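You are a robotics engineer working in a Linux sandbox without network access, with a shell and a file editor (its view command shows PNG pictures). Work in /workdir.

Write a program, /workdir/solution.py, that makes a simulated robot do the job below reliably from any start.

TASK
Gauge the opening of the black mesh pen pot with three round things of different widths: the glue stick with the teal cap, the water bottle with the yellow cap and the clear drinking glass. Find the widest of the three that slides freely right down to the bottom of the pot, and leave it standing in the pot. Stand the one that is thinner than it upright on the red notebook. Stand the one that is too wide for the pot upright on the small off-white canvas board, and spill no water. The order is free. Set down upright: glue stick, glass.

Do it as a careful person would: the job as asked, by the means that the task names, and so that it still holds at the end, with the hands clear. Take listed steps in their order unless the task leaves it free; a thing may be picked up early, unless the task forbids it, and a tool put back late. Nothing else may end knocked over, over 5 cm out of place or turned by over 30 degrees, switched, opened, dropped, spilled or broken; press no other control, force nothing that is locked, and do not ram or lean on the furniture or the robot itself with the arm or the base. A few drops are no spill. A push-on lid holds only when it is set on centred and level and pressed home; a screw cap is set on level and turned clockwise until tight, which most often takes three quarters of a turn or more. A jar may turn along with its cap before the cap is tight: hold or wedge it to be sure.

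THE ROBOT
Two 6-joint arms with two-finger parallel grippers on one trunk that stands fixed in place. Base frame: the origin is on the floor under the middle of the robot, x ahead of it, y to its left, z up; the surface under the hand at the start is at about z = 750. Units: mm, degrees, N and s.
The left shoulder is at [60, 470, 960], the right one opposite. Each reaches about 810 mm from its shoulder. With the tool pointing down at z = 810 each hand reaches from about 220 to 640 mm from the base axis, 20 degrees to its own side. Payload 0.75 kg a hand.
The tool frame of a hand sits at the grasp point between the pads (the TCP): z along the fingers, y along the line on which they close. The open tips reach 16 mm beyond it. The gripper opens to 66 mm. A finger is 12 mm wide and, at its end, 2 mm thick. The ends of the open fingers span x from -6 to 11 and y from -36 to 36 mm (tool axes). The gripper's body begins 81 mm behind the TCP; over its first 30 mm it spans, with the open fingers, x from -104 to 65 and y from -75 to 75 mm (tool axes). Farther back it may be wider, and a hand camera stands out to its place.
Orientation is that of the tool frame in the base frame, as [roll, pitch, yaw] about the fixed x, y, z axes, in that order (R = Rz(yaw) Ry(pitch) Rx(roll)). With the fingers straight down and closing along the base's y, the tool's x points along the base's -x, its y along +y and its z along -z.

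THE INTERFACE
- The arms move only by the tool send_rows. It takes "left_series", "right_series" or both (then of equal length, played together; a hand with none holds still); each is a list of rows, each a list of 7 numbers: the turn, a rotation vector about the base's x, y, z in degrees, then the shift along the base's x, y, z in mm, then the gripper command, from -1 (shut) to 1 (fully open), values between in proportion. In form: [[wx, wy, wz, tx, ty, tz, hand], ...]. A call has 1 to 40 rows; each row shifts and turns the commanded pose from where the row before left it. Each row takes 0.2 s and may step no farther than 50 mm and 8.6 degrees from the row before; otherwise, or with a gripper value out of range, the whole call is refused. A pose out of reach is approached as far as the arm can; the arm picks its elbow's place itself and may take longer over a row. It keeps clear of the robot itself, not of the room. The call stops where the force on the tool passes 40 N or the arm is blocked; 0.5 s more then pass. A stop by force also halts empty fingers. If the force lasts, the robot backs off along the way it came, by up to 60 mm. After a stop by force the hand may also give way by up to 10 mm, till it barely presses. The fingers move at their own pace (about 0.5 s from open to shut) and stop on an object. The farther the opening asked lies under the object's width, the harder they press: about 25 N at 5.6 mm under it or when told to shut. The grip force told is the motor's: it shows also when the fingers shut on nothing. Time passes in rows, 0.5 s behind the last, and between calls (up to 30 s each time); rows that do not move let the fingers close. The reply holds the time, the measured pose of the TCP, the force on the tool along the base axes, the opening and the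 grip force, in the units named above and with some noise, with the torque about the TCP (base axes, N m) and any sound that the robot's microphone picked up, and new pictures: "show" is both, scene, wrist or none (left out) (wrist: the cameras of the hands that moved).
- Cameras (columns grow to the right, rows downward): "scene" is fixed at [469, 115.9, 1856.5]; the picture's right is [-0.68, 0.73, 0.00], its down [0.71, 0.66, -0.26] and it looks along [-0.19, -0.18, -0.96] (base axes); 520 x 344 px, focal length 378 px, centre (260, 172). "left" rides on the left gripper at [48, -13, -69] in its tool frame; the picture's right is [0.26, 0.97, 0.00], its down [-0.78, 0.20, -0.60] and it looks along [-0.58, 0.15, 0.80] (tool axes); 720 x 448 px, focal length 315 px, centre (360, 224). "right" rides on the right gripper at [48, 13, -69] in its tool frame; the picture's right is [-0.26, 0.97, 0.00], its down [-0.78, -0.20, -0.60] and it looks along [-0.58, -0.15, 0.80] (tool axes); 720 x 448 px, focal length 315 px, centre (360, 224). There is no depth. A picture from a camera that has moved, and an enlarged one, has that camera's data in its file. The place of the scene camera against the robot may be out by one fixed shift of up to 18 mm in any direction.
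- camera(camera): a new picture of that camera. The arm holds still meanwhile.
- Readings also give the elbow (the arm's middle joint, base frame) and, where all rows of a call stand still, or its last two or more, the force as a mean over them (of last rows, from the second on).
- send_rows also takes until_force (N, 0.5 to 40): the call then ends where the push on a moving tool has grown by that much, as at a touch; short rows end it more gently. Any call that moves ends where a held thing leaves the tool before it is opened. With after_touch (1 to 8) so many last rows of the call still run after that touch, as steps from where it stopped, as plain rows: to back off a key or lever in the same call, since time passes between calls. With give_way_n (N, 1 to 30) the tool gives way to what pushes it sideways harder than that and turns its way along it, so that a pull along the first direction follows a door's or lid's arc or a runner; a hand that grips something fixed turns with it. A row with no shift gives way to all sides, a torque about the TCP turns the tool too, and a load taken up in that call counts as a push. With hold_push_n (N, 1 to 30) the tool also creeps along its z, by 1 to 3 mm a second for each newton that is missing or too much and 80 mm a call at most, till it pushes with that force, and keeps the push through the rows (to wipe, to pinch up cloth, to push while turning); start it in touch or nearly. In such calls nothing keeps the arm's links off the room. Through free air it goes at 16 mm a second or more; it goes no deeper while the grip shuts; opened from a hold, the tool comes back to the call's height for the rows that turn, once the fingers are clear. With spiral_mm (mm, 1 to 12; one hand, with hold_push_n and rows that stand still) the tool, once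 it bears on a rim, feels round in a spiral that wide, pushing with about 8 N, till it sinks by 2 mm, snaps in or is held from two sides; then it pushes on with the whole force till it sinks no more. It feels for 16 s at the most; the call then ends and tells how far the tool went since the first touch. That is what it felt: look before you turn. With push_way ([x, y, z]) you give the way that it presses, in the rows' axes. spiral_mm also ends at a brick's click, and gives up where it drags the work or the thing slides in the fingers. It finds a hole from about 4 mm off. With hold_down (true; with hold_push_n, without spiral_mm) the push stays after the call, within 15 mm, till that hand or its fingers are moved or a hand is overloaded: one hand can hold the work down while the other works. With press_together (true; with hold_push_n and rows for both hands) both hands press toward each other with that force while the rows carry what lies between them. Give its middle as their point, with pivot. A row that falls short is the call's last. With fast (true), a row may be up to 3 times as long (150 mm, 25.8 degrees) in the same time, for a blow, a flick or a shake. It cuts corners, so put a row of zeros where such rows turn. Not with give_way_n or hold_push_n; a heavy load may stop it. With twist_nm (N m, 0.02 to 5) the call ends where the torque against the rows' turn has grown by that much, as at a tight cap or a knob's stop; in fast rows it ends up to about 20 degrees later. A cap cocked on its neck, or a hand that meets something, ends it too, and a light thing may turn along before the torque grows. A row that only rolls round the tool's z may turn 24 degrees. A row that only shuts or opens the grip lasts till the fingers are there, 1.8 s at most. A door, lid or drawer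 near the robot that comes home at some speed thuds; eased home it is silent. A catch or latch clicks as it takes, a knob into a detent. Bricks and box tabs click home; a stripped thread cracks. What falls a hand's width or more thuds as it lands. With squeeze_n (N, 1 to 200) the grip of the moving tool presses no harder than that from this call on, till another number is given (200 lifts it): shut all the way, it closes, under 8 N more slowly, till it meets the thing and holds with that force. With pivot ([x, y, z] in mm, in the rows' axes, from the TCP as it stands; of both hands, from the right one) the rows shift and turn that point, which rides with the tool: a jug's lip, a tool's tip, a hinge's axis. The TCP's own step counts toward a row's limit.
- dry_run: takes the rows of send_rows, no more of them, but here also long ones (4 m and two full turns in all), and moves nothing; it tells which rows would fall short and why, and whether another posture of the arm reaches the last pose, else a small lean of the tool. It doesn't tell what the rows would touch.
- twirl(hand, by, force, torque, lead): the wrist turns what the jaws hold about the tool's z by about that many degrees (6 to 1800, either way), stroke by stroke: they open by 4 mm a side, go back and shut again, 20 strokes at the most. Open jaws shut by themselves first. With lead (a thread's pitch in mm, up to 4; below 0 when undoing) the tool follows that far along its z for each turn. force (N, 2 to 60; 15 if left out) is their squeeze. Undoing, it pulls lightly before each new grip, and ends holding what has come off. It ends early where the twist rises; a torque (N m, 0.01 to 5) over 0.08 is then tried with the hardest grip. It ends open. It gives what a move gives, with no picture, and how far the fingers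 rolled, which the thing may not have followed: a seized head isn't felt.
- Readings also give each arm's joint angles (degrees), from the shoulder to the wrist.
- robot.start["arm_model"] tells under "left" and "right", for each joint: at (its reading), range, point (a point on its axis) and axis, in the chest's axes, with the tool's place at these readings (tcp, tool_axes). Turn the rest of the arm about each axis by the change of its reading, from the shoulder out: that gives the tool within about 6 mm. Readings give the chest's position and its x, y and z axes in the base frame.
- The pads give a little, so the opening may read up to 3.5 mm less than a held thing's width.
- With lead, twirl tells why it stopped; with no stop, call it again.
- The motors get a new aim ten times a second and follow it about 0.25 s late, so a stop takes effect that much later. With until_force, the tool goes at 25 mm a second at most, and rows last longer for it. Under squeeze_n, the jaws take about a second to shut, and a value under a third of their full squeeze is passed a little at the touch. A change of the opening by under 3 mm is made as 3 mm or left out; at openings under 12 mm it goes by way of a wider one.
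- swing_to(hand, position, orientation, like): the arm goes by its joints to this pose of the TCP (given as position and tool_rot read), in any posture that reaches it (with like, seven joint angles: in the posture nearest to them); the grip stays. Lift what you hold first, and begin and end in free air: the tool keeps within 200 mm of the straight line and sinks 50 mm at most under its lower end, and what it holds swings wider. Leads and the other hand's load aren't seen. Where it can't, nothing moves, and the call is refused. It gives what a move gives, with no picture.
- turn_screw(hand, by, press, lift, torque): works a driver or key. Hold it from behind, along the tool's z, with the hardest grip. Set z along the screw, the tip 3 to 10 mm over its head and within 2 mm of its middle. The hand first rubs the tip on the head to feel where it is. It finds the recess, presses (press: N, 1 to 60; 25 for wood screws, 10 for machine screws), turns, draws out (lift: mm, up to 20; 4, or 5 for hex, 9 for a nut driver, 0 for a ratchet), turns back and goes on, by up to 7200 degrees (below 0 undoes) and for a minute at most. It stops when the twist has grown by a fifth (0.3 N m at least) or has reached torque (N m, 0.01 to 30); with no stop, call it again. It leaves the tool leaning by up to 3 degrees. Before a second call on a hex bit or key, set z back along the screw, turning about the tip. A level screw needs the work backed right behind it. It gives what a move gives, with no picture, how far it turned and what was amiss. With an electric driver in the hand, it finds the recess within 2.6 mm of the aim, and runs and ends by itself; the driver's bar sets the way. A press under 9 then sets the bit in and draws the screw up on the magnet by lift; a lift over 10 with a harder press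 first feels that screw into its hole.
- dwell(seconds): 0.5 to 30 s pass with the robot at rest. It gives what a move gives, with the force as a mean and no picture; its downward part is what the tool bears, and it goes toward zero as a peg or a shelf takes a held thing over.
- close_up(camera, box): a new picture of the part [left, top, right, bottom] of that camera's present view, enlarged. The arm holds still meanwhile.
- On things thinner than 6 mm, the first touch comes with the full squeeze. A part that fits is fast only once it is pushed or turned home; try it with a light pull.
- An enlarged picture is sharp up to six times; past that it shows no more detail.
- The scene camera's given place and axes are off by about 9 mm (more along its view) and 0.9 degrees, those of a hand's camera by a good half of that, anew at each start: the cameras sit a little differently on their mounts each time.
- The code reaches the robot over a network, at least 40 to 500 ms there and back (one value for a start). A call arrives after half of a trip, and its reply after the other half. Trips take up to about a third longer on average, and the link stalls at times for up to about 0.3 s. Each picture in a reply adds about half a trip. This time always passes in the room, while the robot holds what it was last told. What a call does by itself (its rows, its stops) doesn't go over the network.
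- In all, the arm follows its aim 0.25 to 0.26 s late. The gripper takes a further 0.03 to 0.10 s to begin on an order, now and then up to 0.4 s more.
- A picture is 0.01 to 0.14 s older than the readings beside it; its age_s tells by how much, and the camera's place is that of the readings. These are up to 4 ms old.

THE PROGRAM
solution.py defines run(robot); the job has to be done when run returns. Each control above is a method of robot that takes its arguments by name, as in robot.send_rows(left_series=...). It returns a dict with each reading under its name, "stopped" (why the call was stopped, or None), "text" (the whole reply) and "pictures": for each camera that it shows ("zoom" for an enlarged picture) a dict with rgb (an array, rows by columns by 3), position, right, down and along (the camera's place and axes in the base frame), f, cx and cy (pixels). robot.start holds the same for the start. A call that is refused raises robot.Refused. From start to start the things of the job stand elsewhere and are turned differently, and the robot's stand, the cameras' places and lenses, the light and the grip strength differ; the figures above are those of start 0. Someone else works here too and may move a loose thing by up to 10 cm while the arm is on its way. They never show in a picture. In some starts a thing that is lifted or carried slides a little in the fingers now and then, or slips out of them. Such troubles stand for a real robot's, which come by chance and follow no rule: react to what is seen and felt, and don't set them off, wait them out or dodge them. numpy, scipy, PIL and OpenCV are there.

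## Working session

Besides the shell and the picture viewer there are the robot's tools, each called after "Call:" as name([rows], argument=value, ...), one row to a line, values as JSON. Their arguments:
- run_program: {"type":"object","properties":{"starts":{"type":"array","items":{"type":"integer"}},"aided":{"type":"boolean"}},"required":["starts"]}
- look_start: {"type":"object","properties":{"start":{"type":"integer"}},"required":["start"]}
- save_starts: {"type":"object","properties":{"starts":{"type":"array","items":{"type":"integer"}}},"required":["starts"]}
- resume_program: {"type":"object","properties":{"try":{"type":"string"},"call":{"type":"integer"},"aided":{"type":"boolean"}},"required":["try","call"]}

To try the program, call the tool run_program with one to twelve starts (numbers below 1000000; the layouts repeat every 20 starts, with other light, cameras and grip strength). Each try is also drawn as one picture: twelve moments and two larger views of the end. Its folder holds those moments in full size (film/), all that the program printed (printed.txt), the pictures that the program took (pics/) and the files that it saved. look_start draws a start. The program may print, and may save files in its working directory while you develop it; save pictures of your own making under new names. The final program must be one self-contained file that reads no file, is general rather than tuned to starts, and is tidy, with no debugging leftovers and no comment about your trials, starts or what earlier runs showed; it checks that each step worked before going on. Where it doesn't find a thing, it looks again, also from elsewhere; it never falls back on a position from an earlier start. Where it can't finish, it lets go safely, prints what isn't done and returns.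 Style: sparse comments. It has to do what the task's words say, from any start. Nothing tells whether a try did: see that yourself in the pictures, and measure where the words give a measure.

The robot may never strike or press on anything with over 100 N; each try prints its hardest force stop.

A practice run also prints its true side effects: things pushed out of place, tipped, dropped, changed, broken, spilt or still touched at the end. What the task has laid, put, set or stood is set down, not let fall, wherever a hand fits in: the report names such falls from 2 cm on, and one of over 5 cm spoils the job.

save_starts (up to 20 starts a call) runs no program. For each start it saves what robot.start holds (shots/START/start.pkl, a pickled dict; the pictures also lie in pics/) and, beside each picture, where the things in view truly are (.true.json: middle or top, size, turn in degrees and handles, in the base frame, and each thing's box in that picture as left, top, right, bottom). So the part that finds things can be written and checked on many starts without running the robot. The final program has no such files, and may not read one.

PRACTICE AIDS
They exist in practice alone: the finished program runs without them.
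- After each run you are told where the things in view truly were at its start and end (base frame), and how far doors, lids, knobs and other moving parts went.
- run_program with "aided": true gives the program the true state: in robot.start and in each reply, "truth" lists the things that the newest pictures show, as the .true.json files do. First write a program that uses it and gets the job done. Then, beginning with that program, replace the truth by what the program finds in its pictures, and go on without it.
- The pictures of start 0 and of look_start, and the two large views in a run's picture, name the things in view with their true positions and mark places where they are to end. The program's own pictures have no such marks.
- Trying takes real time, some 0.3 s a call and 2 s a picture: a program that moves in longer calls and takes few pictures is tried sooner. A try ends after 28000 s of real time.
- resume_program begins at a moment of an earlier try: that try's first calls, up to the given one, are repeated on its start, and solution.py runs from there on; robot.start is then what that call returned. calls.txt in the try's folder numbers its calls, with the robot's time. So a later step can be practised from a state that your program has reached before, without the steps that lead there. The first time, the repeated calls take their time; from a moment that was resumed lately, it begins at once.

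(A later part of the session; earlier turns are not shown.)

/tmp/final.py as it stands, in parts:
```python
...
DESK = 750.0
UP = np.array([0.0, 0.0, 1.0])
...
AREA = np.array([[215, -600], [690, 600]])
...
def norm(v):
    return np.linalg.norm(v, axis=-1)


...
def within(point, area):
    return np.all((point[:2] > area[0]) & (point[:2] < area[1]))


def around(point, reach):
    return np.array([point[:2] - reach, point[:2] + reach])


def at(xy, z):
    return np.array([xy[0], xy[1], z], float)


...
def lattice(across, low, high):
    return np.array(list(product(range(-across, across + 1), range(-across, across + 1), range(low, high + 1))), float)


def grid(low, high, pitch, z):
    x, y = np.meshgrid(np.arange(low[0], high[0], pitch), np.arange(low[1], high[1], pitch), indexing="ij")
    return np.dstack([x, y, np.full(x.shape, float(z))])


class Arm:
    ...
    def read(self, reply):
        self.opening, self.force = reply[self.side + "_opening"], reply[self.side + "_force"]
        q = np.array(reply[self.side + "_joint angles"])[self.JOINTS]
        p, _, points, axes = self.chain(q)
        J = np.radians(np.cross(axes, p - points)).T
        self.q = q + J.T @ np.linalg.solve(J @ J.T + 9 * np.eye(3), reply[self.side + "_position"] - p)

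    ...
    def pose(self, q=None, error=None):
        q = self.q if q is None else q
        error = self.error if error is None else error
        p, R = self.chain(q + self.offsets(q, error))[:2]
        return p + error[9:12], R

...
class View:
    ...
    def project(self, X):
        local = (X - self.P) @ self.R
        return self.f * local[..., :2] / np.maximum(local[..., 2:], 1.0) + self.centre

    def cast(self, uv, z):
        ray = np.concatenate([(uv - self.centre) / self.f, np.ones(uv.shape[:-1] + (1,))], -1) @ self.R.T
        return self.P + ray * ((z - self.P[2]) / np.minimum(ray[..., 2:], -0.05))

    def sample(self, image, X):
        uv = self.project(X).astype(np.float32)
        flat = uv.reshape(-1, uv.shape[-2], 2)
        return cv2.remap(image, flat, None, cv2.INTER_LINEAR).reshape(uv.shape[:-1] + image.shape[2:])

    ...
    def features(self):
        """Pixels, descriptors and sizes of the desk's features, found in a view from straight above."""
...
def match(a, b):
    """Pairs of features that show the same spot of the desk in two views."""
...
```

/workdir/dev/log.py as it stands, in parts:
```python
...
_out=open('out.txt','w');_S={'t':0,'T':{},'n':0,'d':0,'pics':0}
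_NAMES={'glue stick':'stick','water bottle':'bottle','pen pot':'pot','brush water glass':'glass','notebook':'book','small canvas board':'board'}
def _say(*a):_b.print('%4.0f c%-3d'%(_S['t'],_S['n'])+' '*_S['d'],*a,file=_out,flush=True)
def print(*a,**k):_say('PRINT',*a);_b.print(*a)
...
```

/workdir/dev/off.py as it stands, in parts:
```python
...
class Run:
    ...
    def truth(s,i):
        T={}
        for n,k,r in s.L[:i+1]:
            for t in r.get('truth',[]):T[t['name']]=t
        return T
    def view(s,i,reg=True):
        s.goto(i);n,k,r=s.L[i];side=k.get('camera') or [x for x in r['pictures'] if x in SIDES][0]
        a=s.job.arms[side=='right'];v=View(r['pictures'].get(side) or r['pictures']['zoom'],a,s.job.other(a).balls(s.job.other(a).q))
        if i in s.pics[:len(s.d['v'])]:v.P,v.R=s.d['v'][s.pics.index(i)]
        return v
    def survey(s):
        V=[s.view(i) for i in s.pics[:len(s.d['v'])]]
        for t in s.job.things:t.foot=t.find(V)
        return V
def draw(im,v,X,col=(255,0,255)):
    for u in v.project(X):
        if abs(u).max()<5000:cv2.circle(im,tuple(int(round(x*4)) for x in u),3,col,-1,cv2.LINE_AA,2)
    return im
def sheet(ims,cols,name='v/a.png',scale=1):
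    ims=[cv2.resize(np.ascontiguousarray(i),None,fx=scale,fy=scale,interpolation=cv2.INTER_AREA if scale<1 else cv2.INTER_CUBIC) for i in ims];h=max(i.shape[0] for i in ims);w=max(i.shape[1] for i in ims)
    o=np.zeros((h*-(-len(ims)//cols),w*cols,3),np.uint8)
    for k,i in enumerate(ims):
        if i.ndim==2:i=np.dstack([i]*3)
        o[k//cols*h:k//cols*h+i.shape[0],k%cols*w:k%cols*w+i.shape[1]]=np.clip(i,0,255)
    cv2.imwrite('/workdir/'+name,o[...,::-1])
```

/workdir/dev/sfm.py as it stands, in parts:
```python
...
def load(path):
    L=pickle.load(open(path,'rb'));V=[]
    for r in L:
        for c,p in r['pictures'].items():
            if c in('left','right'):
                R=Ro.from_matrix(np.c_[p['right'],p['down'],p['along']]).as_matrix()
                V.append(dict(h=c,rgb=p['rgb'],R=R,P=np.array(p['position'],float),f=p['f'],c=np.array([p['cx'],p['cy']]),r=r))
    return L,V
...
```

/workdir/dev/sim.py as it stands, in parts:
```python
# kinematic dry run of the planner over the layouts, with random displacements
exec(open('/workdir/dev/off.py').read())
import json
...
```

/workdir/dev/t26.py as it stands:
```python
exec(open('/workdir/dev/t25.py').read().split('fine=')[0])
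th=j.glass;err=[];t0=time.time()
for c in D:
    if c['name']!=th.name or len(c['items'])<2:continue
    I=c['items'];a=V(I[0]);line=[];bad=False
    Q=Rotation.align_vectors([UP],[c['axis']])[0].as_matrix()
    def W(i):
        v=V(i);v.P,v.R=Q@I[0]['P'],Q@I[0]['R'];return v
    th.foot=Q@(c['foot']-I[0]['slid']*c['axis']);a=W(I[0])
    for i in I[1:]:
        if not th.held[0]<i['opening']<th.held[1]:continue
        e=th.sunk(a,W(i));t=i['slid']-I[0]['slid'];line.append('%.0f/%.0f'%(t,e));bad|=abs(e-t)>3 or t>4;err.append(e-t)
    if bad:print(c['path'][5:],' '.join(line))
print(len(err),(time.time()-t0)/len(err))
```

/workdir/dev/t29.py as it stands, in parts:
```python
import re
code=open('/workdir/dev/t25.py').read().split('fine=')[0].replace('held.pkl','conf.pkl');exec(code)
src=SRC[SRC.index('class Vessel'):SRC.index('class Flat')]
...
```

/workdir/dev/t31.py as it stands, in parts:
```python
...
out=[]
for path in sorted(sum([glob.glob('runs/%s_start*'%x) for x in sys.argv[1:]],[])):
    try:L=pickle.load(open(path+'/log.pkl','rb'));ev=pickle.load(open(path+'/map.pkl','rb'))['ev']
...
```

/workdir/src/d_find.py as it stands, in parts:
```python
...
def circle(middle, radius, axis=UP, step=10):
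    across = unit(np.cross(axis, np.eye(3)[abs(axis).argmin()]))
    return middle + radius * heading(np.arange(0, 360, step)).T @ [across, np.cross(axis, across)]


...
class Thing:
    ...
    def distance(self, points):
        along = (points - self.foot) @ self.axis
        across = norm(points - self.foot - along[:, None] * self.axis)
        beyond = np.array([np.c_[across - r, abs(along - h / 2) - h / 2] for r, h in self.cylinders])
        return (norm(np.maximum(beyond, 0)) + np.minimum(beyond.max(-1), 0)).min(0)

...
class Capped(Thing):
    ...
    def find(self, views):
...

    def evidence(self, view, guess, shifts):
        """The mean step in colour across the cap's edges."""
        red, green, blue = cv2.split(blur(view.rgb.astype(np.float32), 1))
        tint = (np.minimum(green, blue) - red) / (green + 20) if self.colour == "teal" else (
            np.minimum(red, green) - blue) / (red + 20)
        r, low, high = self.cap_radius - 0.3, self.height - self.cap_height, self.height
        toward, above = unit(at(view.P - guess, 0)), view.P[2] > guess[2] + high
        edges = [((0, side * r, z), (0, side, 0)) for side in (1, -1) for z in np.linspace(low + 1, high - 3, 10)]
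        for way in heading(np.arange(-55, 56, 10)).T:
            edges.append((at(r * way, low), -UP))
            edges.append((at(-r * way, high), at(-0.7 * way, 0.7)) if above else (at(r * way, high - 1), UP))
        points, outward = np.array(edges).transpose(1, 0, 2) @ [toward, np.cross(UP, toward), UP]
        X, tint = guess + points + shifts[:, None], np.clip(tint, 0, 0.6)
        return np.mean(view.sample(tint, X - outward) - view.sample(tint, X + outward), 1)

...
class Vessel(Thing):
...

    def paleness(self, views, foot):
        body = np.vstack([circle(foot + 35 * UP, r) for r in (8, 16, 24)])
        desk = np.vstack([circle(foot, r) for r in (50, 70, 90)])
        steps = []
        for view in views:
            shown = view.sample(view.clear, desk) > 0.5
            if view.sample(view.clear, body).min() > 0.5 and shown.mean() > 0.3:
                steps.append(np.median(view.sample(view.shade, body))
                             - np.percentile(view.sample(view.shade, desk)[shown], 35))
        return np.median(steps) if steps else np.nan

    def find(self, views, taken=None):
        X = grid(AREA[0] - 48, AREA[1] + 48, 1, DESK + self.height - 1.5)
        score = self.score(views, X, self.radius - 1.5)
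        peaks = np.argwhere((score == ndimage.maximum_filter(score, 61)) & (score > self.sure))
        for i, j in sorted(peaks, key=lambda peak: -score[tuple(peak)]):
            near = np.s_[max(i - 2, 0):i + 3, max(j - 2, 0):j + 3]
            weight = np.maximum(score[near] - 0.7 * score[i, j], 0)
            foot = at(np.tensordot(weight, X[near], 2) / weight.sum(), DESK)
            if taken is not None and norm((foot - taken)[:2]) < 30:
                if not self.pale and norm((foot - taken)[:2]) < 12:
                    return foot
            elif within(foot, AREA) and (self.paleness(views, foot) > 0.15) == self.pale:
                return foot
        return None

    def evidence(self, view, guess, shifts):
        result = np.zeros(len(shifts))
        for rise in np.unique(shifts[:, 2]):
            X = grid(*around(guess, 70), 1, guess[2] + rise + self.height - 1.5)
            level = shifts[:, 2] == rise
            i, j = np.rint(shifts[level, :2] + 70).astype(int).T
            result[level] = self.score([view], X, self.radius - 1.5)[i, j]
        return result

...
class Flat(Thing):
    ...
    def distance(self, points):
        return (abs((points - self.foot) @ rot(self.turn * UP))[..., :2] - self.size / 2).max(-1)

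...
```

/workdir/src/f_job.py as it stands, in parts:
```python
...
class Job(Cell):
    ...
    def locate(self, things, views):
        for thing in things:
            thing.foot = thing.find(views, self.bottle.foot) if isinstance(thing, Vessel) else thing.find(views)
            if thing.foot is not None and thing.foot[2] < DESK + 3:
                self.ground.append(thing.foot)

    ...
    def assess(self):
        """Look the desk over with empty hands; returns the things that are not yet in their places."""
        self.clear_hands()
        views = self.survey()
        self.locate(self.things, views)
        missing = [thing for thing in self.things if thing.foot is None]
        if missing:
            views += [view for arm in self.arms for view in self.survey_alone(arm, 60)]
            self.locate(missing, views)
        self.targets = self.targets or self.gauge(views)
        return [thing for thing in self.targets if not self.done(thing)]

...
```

```bash
cd /workdir && cat > dev/t34.py <<'EOF'
# vessel peaks in the first survey
exec(open('/workdir/dev/off.py').read())
for path in sys.argv[1:]:
    r=Run('runs/'+path);V=[r.view(i) for i in r.pics[:18]];j=r.job
    j.bottle.foot=j.bottle.find(V)
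    T=r.truth(r.pics[17])
    print(path,'bottle',j.bottle.foot,'true pot',T['pen pot']['centre'],'glass',T['brush water glass']['centre'])
    for t in (j.glass,j.pot):
        X = grid(AREA[0] - 48, AREA[1] + 48, 1, DESK + t.height - 1.5)
        score = t.score(V, X, t.radius - 1.5)
        peaks = np.argwhere((score == ndimage.maximum_filter(score, 61)) & (score > 0.12))
        for i,k in sorted(peaks,key=lambda p:-score[tuple(p)])[:4]:
            print('  ',t.name,X[i,k],'%.2f pale %.2f'%(score[i,k],t.paleness(V,at(X[i,k],DESK))))
EOF
python3 dev/t34.py 029_start138; head -20 runs/029_start138/out.txt | cut -c1-220
```

```text
029_start138 bottle [343.7 -32.9 750.3] true pot [329.0, 76.0, 799.0] glass [417.0, -149.0, 796.0]
   glass [ 420.  -147.   840.5] 0.41 pale 0.35
   glass [332.   76.  840.5] 0.35 pale 0.28
   glass [212.  453.  840.5] 0.29 pale 0.58
   glass [ 217.  -442.   840.5] 0.22 pale 0.95
   pen pot [332.   80.  846.5] 0.42 pale 0.18
   pen pot [ 419.  -150.   846.5] 0.32 pale 0.33
   pen pot [213.  451.  846.5] 0.28 pale 0.58
   pen pot [ 709.  -561.   846.5] 0.23 pale 0.11
  61 c28  locate ->  stick [374.2 173.9 750.5] ottle [343.7 -32.9 750.3] glass [ 420.3 -147.1  750. ] n pot None ebook [363. 444. 750.] board [ 399. -340.  750.]
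   TRUE stick [372 171 750   0] book [361 439 750   0] bottle [340 -35 750   0] pot [329  76 750   0] glass [ 417 -149  750    0] board [ 396 -344  750    0]
 160 c59  locate ->  stick [374.2 173.9 750.5] ottle [343.7 -32.9 750.3] glass [ 420.3 -147.1  750. ] n pot None ebook [363. 444. 750.] board [ 399. -340.  750.]
   TRUE stick [372 171 750   0] book [361 439 750   0] bottle [340 -35 750   0] pot [329  76 750   0] glass [ 417 -149  750    0] board [ 396 -344  750    0]
 160 c59  gauge TROUBLE the glass and the pen pot are not both to be seen
 160 c59  PRINT Looking again: the glass and the pen pot are not both to be seen
 232 c89  locate ->  stick [374.3 173.9 750.1] ottle [343.2 -33.3 749.8] glass [ 420.2 -146.2  750. ] n pot [331.1  79.8 750. ] ebook [363. 444. 750.] board [ 399. -340.  750.]
   TRUE stick [372 171 750   0] book [361 439 750   0] bottle [340 -35 750   0] pot [329  76 750   0] glass [ 417 -149  750    0] board [ 396 -344  750    0]
 232 c89  gauge [18] -> {<<run_path>.Stick object at 0x7fef8a3f9550>: <<run_path>.Flat object at 0x7fef8a3f9a90>, <<run_path>.Glass object at 0x7fef8a3f97f0>: <<run_path>.Flat object at 0x7fef8a39a990>, <<run_path>.Bottl
 232 c89  choose (glue stick glass water bottle) 1 -> plan(glue stick 33 left cost 2.4 > notebook) 
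 263 c94     disturbed left glue stick -> () ttle 0.06 lass 0.07  pot 0.07 book 0.04 oard 0.02
 263 c94    confirm left glue stick -> [373.3 174.9 750.1] [-1.  1.  3.]0.23
 267 c97     disturbed left glue stick -> () ttle 0.07 lass 0.08  pot 0.07 book 0.03 oard 0.02
 267 c97    confirm left glue stick -> [373.3 174.9 750.1] [0. 0. 3.]0.28
 271 c98    settle ->  err [0.2 0.6 0. ] 0.6 calls 0
 273 c100  pick glue stick left grasp ->  
 277 c101      ~ stick [373 170 774   1] 
 277 c102   check_hold left -> False o 23.1 foot [374.5 173.7 782.2] slid 4
 277 c103   disturbed left glue stick -> () ttle 0.08 lass 0.07  pot 0.09 book 0.04 oard 0.04
 282 c104      ~ stick [369 238 777   1] 
```

```bash
cd /workdir && pkill -f dev/mix.py; ls runs | sed 's/_start.*//' | sort | uniq -c | tr '\n' ' '; du -sh runs; df -h /workdir | tail -1; cat > dev/t35.py <<'EOF'
exec(open('/workdir/dev/off.py').read())
r=Run('runs/029_start138');V=[r.view(i) for i in r.pics[:18]];j=r.job
ims=[]
for foot in (np.array([332,80,750.]),np.array([420,-147,750.])):
  k=0
  for v in V:
    u=v.project(foot+45*UP)
    if 60<u[0]<660 and 60<u[1]<388 and v.sample(v.clear,(foot+45*UP)[None])[0]>.5 and k<8:
        im=v.rgb.copy();x,y=u.astype(int);ims.append(cv2.copyMakeBorder(im,90,90,90,90,0)[y:y+180,x:x+180]);k+=1
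sheet(ims,4,scale=1.6)
EOF
python3 dev/t35.py
```

```text
      1 002       1 003       1 004       1 005       1 006       1 007      10 008       1 009       1 010       1 011       6 012       6 013       2 014       6 015       6 016       6 017       1 018       1 019       1 020       6 021       6 025       6 026       8 027       8 028       8 029 13G	runs
/dev/vda        252G   16G   66G  20% /
```

View /workdir/v/a.png

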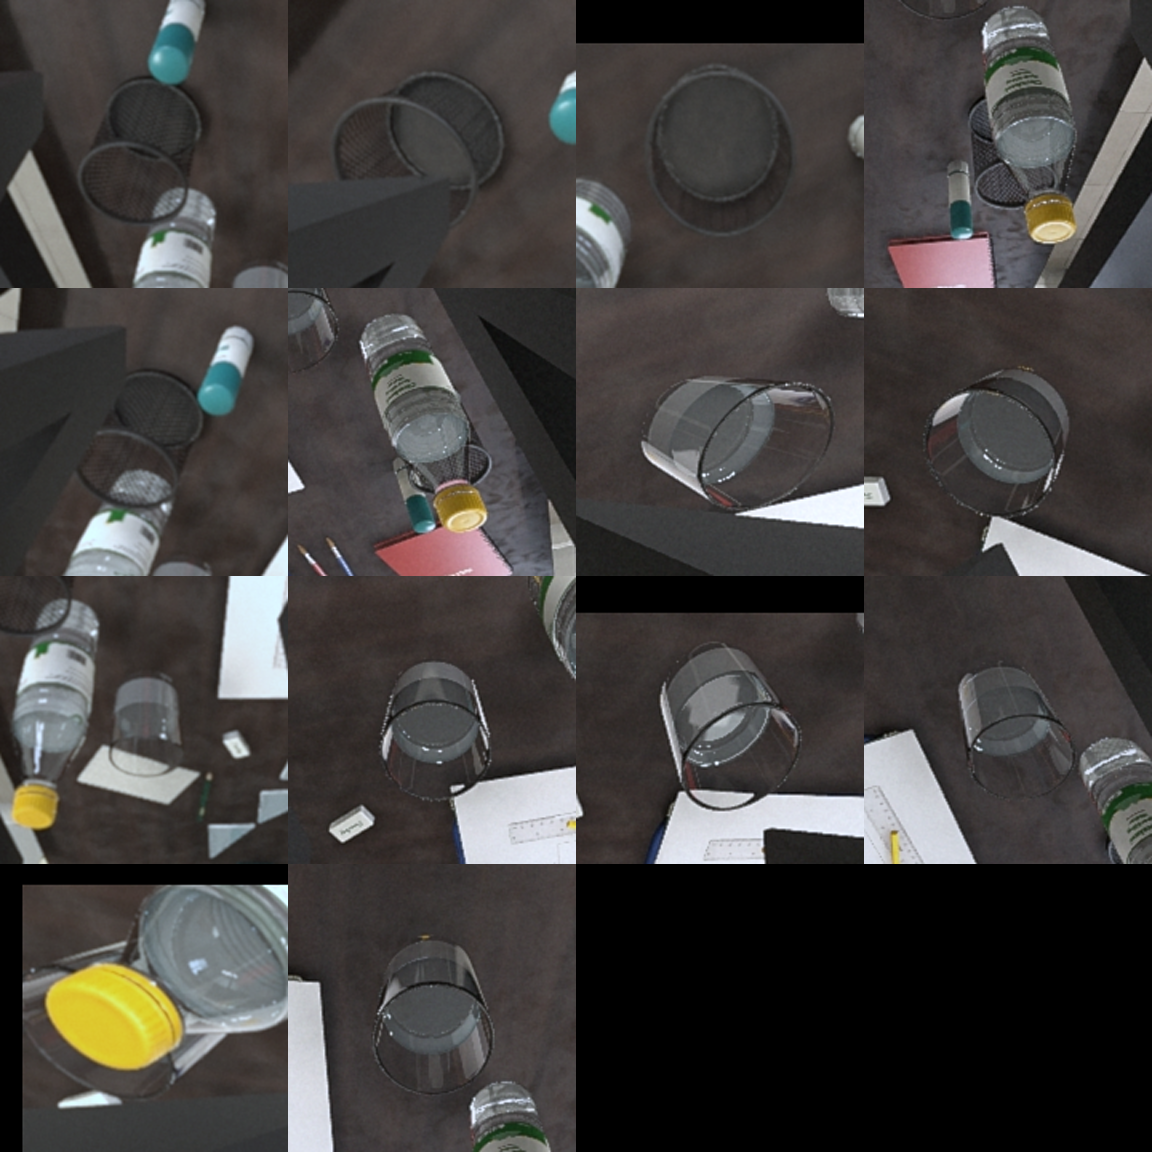

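```bash
cd /workdir && cat > dev/t36.py <<'EOF'
# paleness statistics in all surveys
exec(open('/workdir/dev/off.py').read())
out=[]
for path in sorted(sum([glob.glob('runs/%s_start*'%x) for x in sys.argv[2:]],[])):
    try:r=Run(path)
    except Exception as e:print(path,e);continue
    j=r.job;ends=[n for name,n,a in r.d['ev'] if name=='locate']
    for n in ends:
        ps=[i for i in r.pics if i<=n][-18:]
        if len(ps)<18 or n-ps[0]>34:continue
        V=[r.view(i) for i in ps];T=r.truth(n)
        b=j.bottle;b.foot=b.find(V)
        for t,name in ((j.glass,'brush water glass'),(j.pot,'pen pot')):
            true=at(T[name]['centre'],DESK);sc=[]
            for u in (j.glass,j.pot):
                X=grid(*around(true,60),1,DESK+u.height-1.5);s=u.score(V,X,u.radius-1.5)[45:76,45:76];sc.append(s.max())
                if u is t:foot=at(X[45:76,45:76][np.unravel_index(s.argmax(),s.shape)],DESK)
            body = np.vstack([circle(foot + 35 * UP, q) for q in (8, 16, 24)])
            desk = np.vstack([circle(foot, q) for q in (50, 70, 90)]);steps=[]
            for view in V:
                shown = view.sample(view.clear, desk) > 0.5
                if view.sample(view.clear, body).min() > 0.5 and shown.mean() > 0.3:
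                    gap=b.distance(np.linspace(foot+35*UP,view.P,30)).min() if b.foot is not None else 99
                    steps.append((np.median(view.sample(view.shade, body))-np.percentile(view.sample(view.shade, desk)[shown], 35),gap,np.percentile(view.sample(view.shade, body),90)-np.percentile(view.sample(view.shade, desk)[shown], 35)))
            out.append(dict(path=path,n=n,name=t.name,sc=sc,steps=np.array(steps),inside=b.foot is not None and norm((b.foot-foot)[:2])<20,foot=foot))
pickle.dump(out,open(sys.argv[1],'wb'))
EOF
(python3 dev/t36.py /tmp/pale1.pkl 021 025 028 029 > /tmp/p1.txt 2>&1 &) ; time python3 dev/t36.py /tmp/pale2.pkl 015 016 017 026 027; sleep 20; cat /tmp/p1.txt; ls -la /tmp/pale*.pkl
```

```text
-rw-r--r-- 1 agent agent 104523 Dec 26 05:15 /tmp/pale1.pkl
-rw-r--r-- 1 agent agent 112136 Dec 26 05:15 /tmp/pale2.pkl
real	2m17.492s
user	2m13.550s
sys	0m1.846s
```

```bash
cd /workdir && cat > dev/t37.py <<'EOF'
import pickle,numpy as np
np.set_printoptions(precision=2,suppress=True,linewidth=170)
D=pickle.load(open('/tmp/pale1.pkl','rb'))+pickle.load(open('/tmp/pale2.pkl','rb'))
for name in ('glass','pen pot'):
  for inside in (False,True):
    E=[d for d in D if d['name']==name and d['inside']==inside]
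    if not E:continue
    print(name,inside,len(E))
    def show(t,f):
        x=np.array([f(d) for d in E]);print('   ',t,np.sort(x)[:6],np.median(x).round(2),np.sort(x)[-6:])
    show('score',lambda d:d['sc'][name!='glass'])
    show('glass-pot',lambda d:d['sc'][0]-d['sc'][1])
    if inside:continue
    show('n',lambda d:len(d['steps']))
    show('n free',lambda d:(d['steps'][:,1]>10).sum())
    show('median',lambda d:np.median(d['steps'][:,0]))
    show('p30',lambda d:np.percentile(d['steps'][:,0],30))
    show('free',lambda d:np.median(d['steps'][d['steps'][:,1]>10,0]))
    show('free90',lambda d:np.median(d['steps'][d['steps'][:,1]>10,2]))
    x=np.concatenate([d['steps'][d['steps'][:,1]>10,0] for d in E]);print('    single',np.percentile(x,[0,1,5,25,50,75,95,99,100]))
EOF
python3 dev/t37.py
```

```text
glass False 280
    score [0.16 0.34 0.35 0.35 0.36 0.36] 0.47 [0.59 0.6  0.61 0.61 0.61 0.62]
    glass-pot [-0.05 -0.05 -0.05 -0.05 -0.04 -0.04] 0.03 [0.12 0.14 0.14 0.14 0.14 0.15]
    n [1 2 3 3 3 3] 8.0 [14 14 14 14 14 15]
    n free [1 2 2 2 3 3] 8.0 [14 14 14 14 14 15]
    median [0.24 0.26 0.26 0.27 0.29 0.29] 0.37 [0.79 0.8  0.8  0.81 0.81 0.81]
    p30 [0.05 0.19 0.2  0.21 0.23 0.25] 0.34 [0.77 0.78 0.78 0.78 0.78 0.78]
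    free [0.24 0.26 0.27 0.29 0.29 0.29] 0.38 [0.8  0.8  0.8  0.81 0.81 0.81]
    free90 [0.28 0.31 0.31 0.32 0.32 0.32] 0.45 [0.84 0.84 0.84 0.84 0.85 0.87]
    single [-0.14  0.08  0.26  0.32  0.38  0.74  0.81  0.84  1.33]
pen pot False 191
    score [0.23 0.33 0.34 0.37 0.4  0.41] 0.51 [0.59 0.6  0.6  0.6  0.61 0.62]
    glass-pot [-0.17 -0.17 -0.17 -0.17 -0.16 -0.16] -0.12 [-0.02 -0.01 -0.   -0.    0.01  0.01]
    n [4 5 5 5 6 6] 11.0 [14 14 14 14 14 14]
    n free [1 1 3 3 3 3] 10.0 [14 14 14 14 14 14]
    median [-0.36 -0.32 -0.29 -0.29 -0.26 -0.22] -0.08 [0.14 0.15 0.16 0.18 0.25 0.54]
    p30 [-0.39 -0.35 -0.34 -0.33 -0.33 -0.3 ] -0.12 [0.06 0.08 0.09 0.11 0.23 0.53]
    free [-0.36 -0.32 -0.29 -0.29 -0.28 -0.26] -0.08 [0.06 0.07 0.07 0.07 0.08 0.09]
    free90 [-0.19 -0.16 -0.16 -0.14 -0.11 -0.11] 0.05 [0.13 0.14 0.15 0.18 0.21 0.32]
    single [-0.5  -0.4  -0.29 -0.18 -0.08  0.04  0.16  0.25  0.31]
pen pot True 89
    score [0.3  0.31 0.31 0.31 0.31 0.32] 0.34 [0.38 0.39 0.39 0.39 0.39 0.39]
    glass-pot [-0.05 -0.04 -0.04 -0.04 -0.04 -0.04] -0.02 [0.01 0.01 0.01 0.01 0.02 0.02]
```

```bash
cd /workdir && python3 - <<'EOF'
import re
p='src/d_find.py';s=open(p).read()
old=s[s.index("    def paleness(self, views, foot):"):s.index("    def evidence(self, view, guess, shifts):\n        result")]
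new='''    def paleness(self, views, foot):
        """How much paler than the desk it looks; NaN if no view shows it."""
        body = np.vstack([circle(foot + 35 * UP, r) for r in (8, 16, 24)])
        desk = np.vstack([circle(foot, r) for r in (50, 70, 90)])
        steps = []
        for view in views:
            shown = view.sample(view.clear, desk) > 0.5
            if view.sample(view.clear, body).min() > 0.5 and shown.mean() > 0.3:
                steps.append(np.median(view.sample(view.shade, body))
                             - np.percentile(view.sample(view.shade, desk)[shown], 35))
        return np.median(steps) if steps else np.nan

    def fits(self, views, foot, bottle):
        if bottle.foot is not None:
            apart = norm((foot - bottle.foot)[:2])
            if apart < 30:
                return apart < 12 and not self.pale
            views = [view for view in views if bottle.distance(np.linspace(foot + 35 * UP, view.P, 30)).min() > 10]
        paleness = self.paleness(views, foot)
        return paleness > 0.17 if self.pale else paleness < 0.17

    def find(self, views, bottle):
        X = grid(AREA[0] - 48, AREA[1] + 48, 1, DESK + self.height - 1.5)
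        score = self.score(views, X, self.radius - 1.5)
        peaks = np.argwhere((score == ndimage.maximum_filter(score, 61)) & (score > self.sure))
        for i, j in sorted(peaks, key=lambda peak: -score[tuple(peak)]):
            near = np.s_[max(i - 2, 0):i + 3, max(j - 2, 0):j + 3]
            weight = np.maximum(score[near] - 0.7 * score[i, j], 0)
            foot = at(np.tensordot(weight, X[near], 2) / weight.sum(), DESK)
            if within(foot, AREA) and self.fits(views, foot, bottle):
                return foot
        return None

'''
s=s.replace(old,new);open(p,'w').write(s)
p='src/f_job.py';s=open(p).read()
s=s.replace("thing.find(views, self.bottle.foot)","thing.find(views, self.bottle)");open(p,'w').write(s)
p='dev/off.py';s=open(p).read()
s=s.replace("for t in s.job.things:t.foot=t.find(V)","s.job.locate(s.job.things,V)");open(p,'w').write(s)
import pickle,numpy as np
D=pickle.load(open('/tmp/pale1.pkl','rb'))+pickle.load(open('/tmp/pale2.pkl','rb'))
for d in D:
    if d['sc'][d['name']!='glass']<0.3 or (not d['inside'] and (d['steps'][:,1]>10).sum()<3):print(d['path'],d['n'],d['name'],d['sc'],d['foot'],len(d['steps']),(d['steps'][:,1]>10).sum())
EOF
```

```text
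runs/021_start109 65 pen pot [np.float32(0.38555318), np.float32(0.3716703)] [409. 118. 750.] 10 1
runs/021_start110 158 pen pot [np.float32(0.31370634), np.float32(0.2953757)] [337. -38. 750.] 5 0
runs/025_start251 66 pen pot [np.float32(0.29485315), np.float32(0.3308273)] [409. 179. 750.] 9 1
runs/028_start126 145 glass [np.float32(0.44873467), np.float32(0.44981688)] [245. -41. 750.] 1 1
runs/028_start128 28 glass [np.float32(0.44168967), np.float32(0.36504504)] [ 293. -127.  750.] 3 2
runs/029_start138 59 glass [np.float32(0.15988146), np.float32(0.11755364)] [ 420. -147.  750.] 11 11
runs/029_start138 59 pen pot [np.float32(0.19712721), np.float32(0.230832)] [330.  80. 750.] 8 3
runs/016_start101 163 glass [np.float32(0.49522686), np.float32(0.47794035)] [ 458. -392.  750.] 2 2
runs/027_start119 159 glass [np.float32(0.5533959), np.float32(0.53255486)] [ 305. -321.  750.] 3 2
```

```bash
cd /workdir && cat > dev/t38.py <<'EOF'
exec(open('/workdir/dev/off.py').read())
r=Run('runs/'+sys.argv[1]);j=r.job;V=r.survey()
print([(t.name,t.foot) for t in j.things]);print([a.error for a in j.arms])
ims=[]
for i in r.pics:
    if int(sys.argv[2])<=i<=int(sys.argv[3]):
        v=r.view(i);line=''
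        for t in (j.glass,j.pot):
            sh=lattice(14,0,0);s=t.evidence(v,t.foot,sh);line+=' %s %.2f %s'%(t.name,s.max(),sh[s.argmax(),:2])
        pairs=[(w,match(v,w)) for w in V];g=[]
        for w,m in pairs:
            if len(m):g.append(v.cast(v.features[0][m[:,0]],DESK)-w.cast(w.features[0][m[:,1]],DESK))
        g=np.vstack(g) if g else np.zeros((1,3))
        print(i,v.arm.side,v.arm.pose()[0],v.q,line,len(g),np.median(g,0)[:2],r.L[i][2]['pictures'][v.arm.side].get('age_s'))
EOF
python3 dev/t38.py 029_start138 29 89
```

```text
[('glue stick', array([374.1, 173.9, 750.5])), ('water bottle', array([343.7, -32.9, 750.3])), ('glass', array([ 420.2, -147. ,  750. ])), ('pen pot', array([332. ,  79.9, 750. ])), ('notebook', array([367., 444., 750.])), ('canvas board', None)]
[array([ 0.2,  0.1,  0.1, -1.7, -0.3,  1.4,  0. ,  0. ,  0. ,  0. , -0.2, -0. , -0.2,  0.1, -0.1, -2. ,  3.1,  4.6]), array([ 0.3,  0. , -0.2, -0.1, -1.4, -0. ,  0. , -0. , -0.1, -0. ,  0.2,  0. ,  0.2, -0.1,  0. ,  1.8, -2.4, -0.7])]
30 left [ 335.8  374.  1101.1] [ 20.1  -9.1  92.2   0.1 102.1  -9.5]  glass 0.00 [-14. -14.] pen pot 0.01 [-14.  14.] 2593 [0.4 0.5] 0.054
32 left [ 372.2  437.  1077.8] [ 12.   -1.7  89.6  -8.3 103.4 -45.6]  glass 0.00 [10. -4.] pen pot 0.00 [-14. -14.] 2506 [-0.5  0.3] 0.039
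34 left [ 421.7  247.  1087.9] [ 31.3  13.8  66.1   1.9 100.3 -54.4]  glass 0.23 [-2.  1.] pen pot 0.24 [2. 2.] 2384 [-0.4  0.6] 0.041
36 left [ 249.9  175.7 1091.8] [60.1 -2.2 86.4 -3.8 95.1 55.6]  glass 0.00 [ 4. -7.] pen pot 0.32 [-1. -1.] 1770 [ 0.4 -0.9] 0.04
38 left [ 254.8  320.4 1074.4] [ 46.  -33.5 119.7  -9.3  76.7  34.6]  glass 0.01 [-10.  14.] pen pot 0.27 [ 0. -1.] 2108 [-1.4 -0.2] 0.042
40 left [ 395.2  312.8 1084.8] [ 23.2  -0.4  85.6   4.8  91.2 -27.8]  glass 0.00 [-14. -14.] pen pot 0.29 [-2.  0.] 2857 [-0.3  0.4] 0.04
41 left [ 395.2  312.8 1084.8] [ 23.2  -0.4  85.6   4.8  91.2 -27.8]  glass 0.00 [ 14. -14.] pen pot 0.00 [-14. -14.] 1 [0. 0.] 0.054
43 right [ 382.3 -375.3 1097.2] [ 16.   -0.1  83.5   0.2 104.3   7.1]  glass 0.02 [ 11. -14.] pen pot 0.00 [-14. -14.] 36 [-73.7 -48.4] 0.056
45 right [ 451.  -412.7 1078.2] [ 12.7  15.1  67.9  -9.8 109.9 -47. ]  glass 0.03 [-3. -8.] pen pot 0.05 [14. 12.] 1 [0. 0.] 0.055
48 right [ 371.  -160.2 1084.5] [ 44.7  17.3  62.2  -0.2 102.8 -36.3]  glass 0.10 [ 1. -6.] pen pot 0.14 [14.  5.] 1 [0. 0.] 0.044
50 right [ 282.5  -89.2 1079.2] [ 59.3  19.9  59.4   0.3 105.8  26.9]  glass 0.11 [ 14. -14.] pen pot 0.08 [-10.  13.] 1 [0. 0.] 0.045
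52 right [ 243.2 -140.5 1093.4] [63.   1.4 82.4 -4.4 94.6 50.6]  glass 0.09 [ 12. -12.] pen pot 0.00 [-14. -14.] 1 [0. 0.] 0.042
54 right [ 386.3 -123.8 1067.3] [ 41.   20.2  62.3  13.1  94.2 113.7]  glass 0.20 [-14.   3.] pen pot 0.00 [-2.  1.] 1 [0. 0.] 0.03
56 right [ 254.2 -272.5 1077.9] [ 48.7 -27.6 115.3  -5.   75.7  18.7]  glass 0.15 [-14. -14.] pen pot 0.00 [ 5. -5.] 38 [72.2 48.8] 0.034
58 right [ 375.2 -371.6 1085.2] [ 13.8  -5.4  91.8   5.3  95.5 -74.9]  glass 0.27 [0. 1.] pen pot 0.18 [-2.  3.] 1383 [-0.1  1.5] 0.041
59 right [ 375.2 -371.6 1085.2] [ 13.8  -5.4  91.8   5.3  95.5 -74.9]  glass 0.22 [3. 1.] pen pot 0.18 [ 1. -3.] 1394 [-0.4  1.2] 0.056
63 left [ 320.6  399.3 1098.1] [ 13.9 -13.3  97.    3.2 101.6  13. ]  glass 0.00 [-14. -14.] pen pot 0.14 [14. -9.] 2547 [0.5 0.6] 0.054
64 right [ 319.6 -399.5 1096.4] [ 13.7 -12.9  97.5   1.6 103.1  14.7]  glass 0.27 [ 3. -1.] pen pot 0.00 [-14. -14.] 1413 [0.6 1. ] 0.045
66 left [ 433.   398.8 1079.2] [ 16.9   8.6  76.2 -10.7 102.6 -66.4]  glass 0.03 [13. 10.] pen pot 0.32 [1. 3.] 2604 [0.1 0. ] 0.041
67 right [ 321.4  -79.3 1076.2] [ 55.5  27.   48.7   0.9 108.8  16.2]  glass 0.33 [ 1. -3.] pen pot 0.30 [-2. -4.] 1971 [-0.6 -2.1] 0.055
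69 left [ 429.   260.6 1079. ] [ 24.5  12.5  70.3  12.1  96.8 -85.1]  glass 0.18 [0. 0.] pen pot 0.39 [2. 2.] 1212 [0.5 0.7] 0.05
70 right [ 288.6 -130.  1093. ] [58.2  8.4 73.5 -4.9 97.  52.4]  glass 0.32 [0. 2.] pen pot 0.37 [-1. -3.] 1339 [-0.  -0.2] 0.051
72 left [ 369.1  209.5 1089.5] [ 40.5   9.8  71.4   0.4  99.7 -16. ]  glass 0.12 [-3.  2.] pen pot 0.29 [0. 0.] 3036 [ 0.9 -0.4] 0.053
73 right [ 298.9 -300.5 1075.7] [ 38.8 -25.1 114.1  -5.7  73.6  19.7]  glass 0.43 [1. 0.] pen pot 0.18 [-2. 14.] 1421 [0.4 0.5] 0.034
75 left [ 323.3   78.6 1078.1] [ 55.8  27.6  46.7   1.8 108.6  14.4]  glass 0.18 [4. 0.] pen pot 0.34 [-2. -2.] 2603 [ 0.8 -1.1] 0.048
76 right [ 433.5 -399.6 1075.7] [ 16.9   9.1  76.9 -12.8 103.6 -64.4]  glass 0.25 [0. 0.] pen pot 0.24 [-2. -4.] 1223 [-0.2  0.6] 0.053
78 left [ 286.1  130.9 1091.1] [58.5  8.2 73.5 -3.2 96.1 51.7]  glass 0.17 [-8. 14.] pen pot 0.32 [-2. -2.] 2196 [ 0.3 -1.5] 0.048
79 right [ 429.9 -260.2 1077.6] [ 24.3  12.6  71.1  10.6  97.3 -83.7]  glass 0.35 [ 0. -1.] pen pot 0.27 [ 4. -6.] 883 [-0.3 -0.6] 0.029
81 left [ 400.7  150.9 1069.9] [37.  21.6 59.  15.7 98.7 93.4]  glass 0.00 [-14. -14.] pen pot 0.24 [4. 2.] 2042 [-0.8  0.3] 0.052
82 right [ 368.3 -212.  1089.3] [ 40.2  10.1  71.7  -1.2 101.7 -14.8]  glass 0.34 [ 2. -1.] pen pot 0.00 [-14. -14.] 1874 [-0.7 -1.2] 0.033
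84 left [ 298.4  301.4 1076.5] [ 38.2 -24.8 112.9  -3.1  73.6  17.1]  glass 0.01 [ 2. 14.] pen pot 0.27 [ 1. -1.] 2836 [ 0.1 -0.1] 0.056
85 right [ 402.3 -146.9 1069.6] [ 37.7  24.4  55.1  13.  103.2  95.4]  glass 0.30 [0. 1.] pen pot 0.00 [-14. -14.] 1324 [-0.9 -0.4] 0.023
88 left [ 382.9  326.9 1086. ] [ 20.7  -2.3  87.7   6.9  93.1 -59.9]  glass 0.19 [0. 3.] pen pot 0.29 [1. 4.] 3205 [-0.1  1.2] 0.046
89 right [ 379.2 -332.1 1096.2] [ 20.4  -2.   85.8   4.7  97.9 -59.3]  glass 0.29 [4. 1.] pen pot 0.20 [ 1. -4.] 1924 [0.5 1.4] 0.051
```

```bash
cd /workdir && sed -i 's/            views += \[view for arm in self.arms for view in self.survey_alone(arm, 60)\]/            views = views + [view for arm in self.arms for view in self.survey_alone(arm, 60)]/' src/f_job.py && sed -i "s/if i in s.pics\[:len(s.d\['v'\])\]:/if i in s.pics[:18]:/; s/for i in s.pics\[:len(s.d\['v'\])\]\]/for i in s.pics[:18]]/" dev/off.py && grep -n "pick glass" -A32 runs/029_start105/out.txt | cut -c1-150 | head -70; cat dev/t25.py | head -14
```

```text
89: 411 c188  pick glass right grasp ->  
90- 414 c189      ~ glass [ 397 -134  768    1] 
91- 414 c190   check_hold right -> False o 3.5 foot [ 394.5 -136.4  769. ] slid 0
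92- 414 c191   disturbed right glass -> () tick 0.02 ttle 0.03  pot 0.03 book 0.04 oard 0.02
93- 419 c192      ~ glass [ 419 -199  756    5] 
94- 419 c193   check_hold right -> False o 3.5 foot [ 419.8 -200.7  773.1] slid 5
95- 419 c194   disturbed right glass -> () tick 0.02 ttle 0.03  pot 0.03 book 0.04 oard 0.01
96- 423 c195      ~ glass [ 447 -261  753    0] 
97- 423 c196   check_hold right -> False o 2.8 foot [ 448.6 -263.3  779.6] slid 0
98- 423 c197   disturbed right glass -> () tick 0.02 ttle 0.03  pot 0.02 book 0.04 oard 0.01
99- 428 c198      ~ glass [ 474 -329  753    1] 
100- 428 c199   check_hold right -> False o 2.8 foot [ 476.7 -332.2  779.2] slid -2
101- 428 c200   disturbed right glass -> () tick 0.02 ttle 0.04  pot 0.03 book 0.04 oard 0.02
102- 428 c200  carry right [ 475. -336.  776.]  ( ) -> True 
103- 431 c201      ~ glass [ 475 -331  752    3] 
104- 432 c202  lower right [ 475. -336.  753.]  -> 25.4 
105- 433 c203      ~ glass [ 473 -336  752    1] 
106- 433 c204   check_hold right -> False o 2.8 foot [ 475.9 -339.   778.6] slid 0
107- 433 c205   disturbed right glass -> () tick 0.02 ttle 0.04  pot 0.03 book 0.04 oard 0.01
108- 433 c205  carry right [ 475. -336.  776.]  ( ) -> True 
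109- 437 c207  lower right [ 475. -336.  753.]  -> 25.4 
110- 437 c207  carry right [ 475. -336.  776.]  ( ) -> True 
111- 440 c209  lower right [ 475. -336.  753.]  -> 25.4 
112- 440 c209  carry right [ 475. -336.  776.]  ( ) -> True 
113- 442 c211  lower right [ 475. -336.  753.]  -> 25.3 
114- 442 c211  carry right [ 475. -336.  776.]  ( ) -> True 
115- 445 c213  lower right [ 475. -336.  753.]  -> 25.3 
116- 445 c213  carry right [ 475. -336.  776.]  ( ) -> True 
117- 448 c215  lower right [ 475. -336.  753.]  -> 25.2 
118- 448 c215 deliver TROUBLE the glass does not come to rest in its place
119- 448 c215 PRINT Looking again: the glass does not come to rest in its place
120- 452 c216      ~ glass [ 478 -279  752    1] 
121- 455 c217      ~ glass [ 479 -218  750    0] 
--
135: 560 c265  pick glass right grasp ->  
136- 563 c266      ~ glass [ 479 -216  768    1] 
137- 563 c267   check_hold right -> False o 3.8 foot [ 479.  -216.7  768.9] slid 0
138- 563 c268   disturbed right glass -> () tick 0.03 ttle 0.04  pot 0.04 book 0.04 oard 0.01
139- 567 c269      ~ glass [ 475 -275  775    1] 
140- 567 c270   check_hold right -> False o 3.8 foot [ 475.3 -275.9  775.7] slid 0
141- 567 c271   disturbed right glass -> () tick 0.04 ttle 0.04  pot 0.04 book 0.05 oard 0.02
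142- 572 c272      ~ glass [ 469 -335  777    1] 
143- 572 c273   check_hold right -> False o 3.8 foot [ 469.6 -335.1  777.9] slid 0
144- 572 c274   disturbed right glass -> () tick 0.03 ttle 0.04  pot 0.03 book 0.05 oard 0.01
145- 572 c274  carry right [ 471. -336.  776.]  ( ) -> True 
146- 574 c275      ~ glass [ 470 -335  772    1] 
147- 576 c276      ~ glass [ 472 -336  767    1] 
148- 578 c277      ~ glass [ 469 -338  761    1] 
149- 579 c278      ~ glass [ 469 -337  756    1] 
150- 581 c279      ~ glass [ 470 -336  752    1] 
151- 585 c282  lower right [ 471. -336.  753.]  -> -0.3 
152- 585 c283  disturbed right glass -> () tick 0.03 ttle 0.05  pot 0.05 book 0.05 oard 0.02
153- 588 c284      ~ glass [ 468 -334  753    0] 
154- 592 c285  release right ->  
155- 592 c285 deliver plan(glass 35 right cost 0.0 > canvas board) ->  
156- 662 c318 locate ->  stick [407.4 307.2 762.8] ottle [483.9  -2.1 754. ] glass [ 468.  -335.2  750. ] n pot [481.  -4. 750.] ebook [407. 308. 750.
157-   TRUE stick [412 308 763   1] book [411 309 750   0] bottle [487  -2 754   0] pot [486  -2 750   0] glass [ 468 -334  753    0] board [ 475 -334
exec(open('/workdir/dev/off.py').read())
D=pickle.load(open('/tmp/held.pkl','rb'))
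j=Job(Fake(pickle.load(open('shots/0/start.pkl','rb'))))
def V(i):
    v=View.__new__(View);v.rgb,v.P,v.R,v.f,v.centre=i['rgb'],i['P'],i['R'],i['f'],i['centre'];v.__dict__['clear']=i['clear'].astype(np.float32);return v
fine=heading(np.arange(0,360,2)).T
def sunk(th,a,b,foot,axis,S):
    across=unit(np.cross(axis,np.eye(3)[abs(axis).argmin()]));ring=fine@[across,np.cross(axis,across)]
    r0=getattr(th,'cap_radius',th.radius-1.5)
    X=np.array([foot+axis*th.height+ring*(r0+d) for d in np.arange(-5,5.1,0.5)])
    out=[]
    A=a.sample(a.detail,X);ca=a.sample(a.clear,X)
    for s in S:
        Y=X-s*axis;w=ca*a.sample(a.clear,Y);B=a.sample(b.detail,Y)
```

```bash
cd /workdir && time python3 dev/t24.py 012 013 015 016 017 021 025 026 027 028 029 && python3 dev/t26.py
```

```text
runs/012_start0 glue stick -0 -0 -0 0 266
runs/012_start1 glue stick 0 0 1 1 259
runs/012_start2 glue stick -0 -1 -0 -0 251
runs/012_start3 glue stick 0 -0 1 1 261
runs/012_start4 glue stick 0 -0 -0 -1 -1 256
runs/012_start5 glue stick 0 1 1 0 259
runs/013_start10 glue stick 0 0 0 -0 256
runs/013_start11 glue stick 0 1 0 1 1 257
runs/013_start11 glass -0 0 -0 264
runs/013_start7 glue stick -1 0 0 -1 -1 258
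runs/013_start7 glass 0 15 14 15 198
runs/013_start8 glue stick 13 13 13 15 15 15 255
runs/013_start8 glass 0 1 1 1 4 261
runs/015_start15 glass -0 -0 14 18 17 17 17
runs/015_start16 glue stick 8 8 7 8 8 9
runs/016_start105 glass 0 -0 -0 -0 6
runs/016_start15 glue stick 5 5 4 5 5 5 5 5
runs/017_start107 glass -1 -1 -0 5 5
runs/021_start112 glass 1 1 11 11
runs/021_start113 glue stick 5 5 5 5 4
runs/021_start113 water bottle 4 3 3 3 6
runs/025_start114 water bottle 6 5 6 6 5
runs/025_start235 water bottle 6 6 7 7
runs/025_start251 water bottle 7 7 6 7 7
runs/026_start215 glue stick 11 11 12 11 11 12 11
runs/027_start125 glass 1 16 15
runs/028_start128 water bottle 5 4 5 7 6 7 6
runs/028_start128 glue stick 6 6 6 6 7 6 7
runs/028_start133 glass 2 1 1 1 1 1 2 6 6 5 5
runs/028_start133 water bottle 6
runs/029_start105 glass 1 17 27 26 27
runs/029_start133 glass 1 1 1 5 6 5 5
runs/029_start136 glass 13 13 13 13 13
runs/029_start136 glue stick 12 12 12 13 12 12
runs/029_start138 glue stick 7 8 7 7 7
runs/029_start138 water bottle 4 5 6 5
219
012_start4 0/0 1/0 5/1
013_start7 15/10 14/10 15/10
013_start8 0/0 0/0 0/0 4/-2
015_start15 -0/0 14/13 18/0 17/17 17/0 17/23
015_start18 -1/0 0/-2 1/-2 2/-2 1/-2
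016_start105 -1/0 -0/0 -0/0 6/3
017_start107 0/0 1/0 6/1 6/1
021_start112 -0/0 10/10 10/10
027_start125 15/11 14/11
029_start105 16/5 26/0 25/11 26/30
029_start133 0/0 0/0 5/-4 6/-4 5/-4 5/-4
271 0.01813072120131602
real	0m16.743s
user	0m12.797s
sys	0m3.456s
```

```bash
cd /workdir && cat > dev/t39.py <<'EOF'
exec(open('/workdir/dev/t25.py').read().split('fine=')[0])
ims=[]
for x in sys.argv[1:]:
    name,ks=x.split(':')
    c=[c for c in D if c['name']=='glass' and c['path'].endswith(name)][0]
    for k in map(int,ks.split(',')):
        i=c['items'][k];im=np.clip(i['rgb']*1.7,0,255).astype(np.uint8);v=V(i)
        draw(im,v,circle(c['foot']+(92-i['slid'])*c['axis'],38.5,c['axis']))
        im=np.ascontiguousarray(im[::-1,::-1]);cv2.putText(im,'%s slid %.0f o %.1f'%(name,i['slid'],i['opening']),(10,30),0,.9,(255,255,0),2);ims.append(im)
sheet(ims,3,scale=.75)
EOF
python3 dev/t39.py 029_start105:0,1,2 015_start15:0,3,5 027_start125:0,1,2
```

```text
(no output)
```

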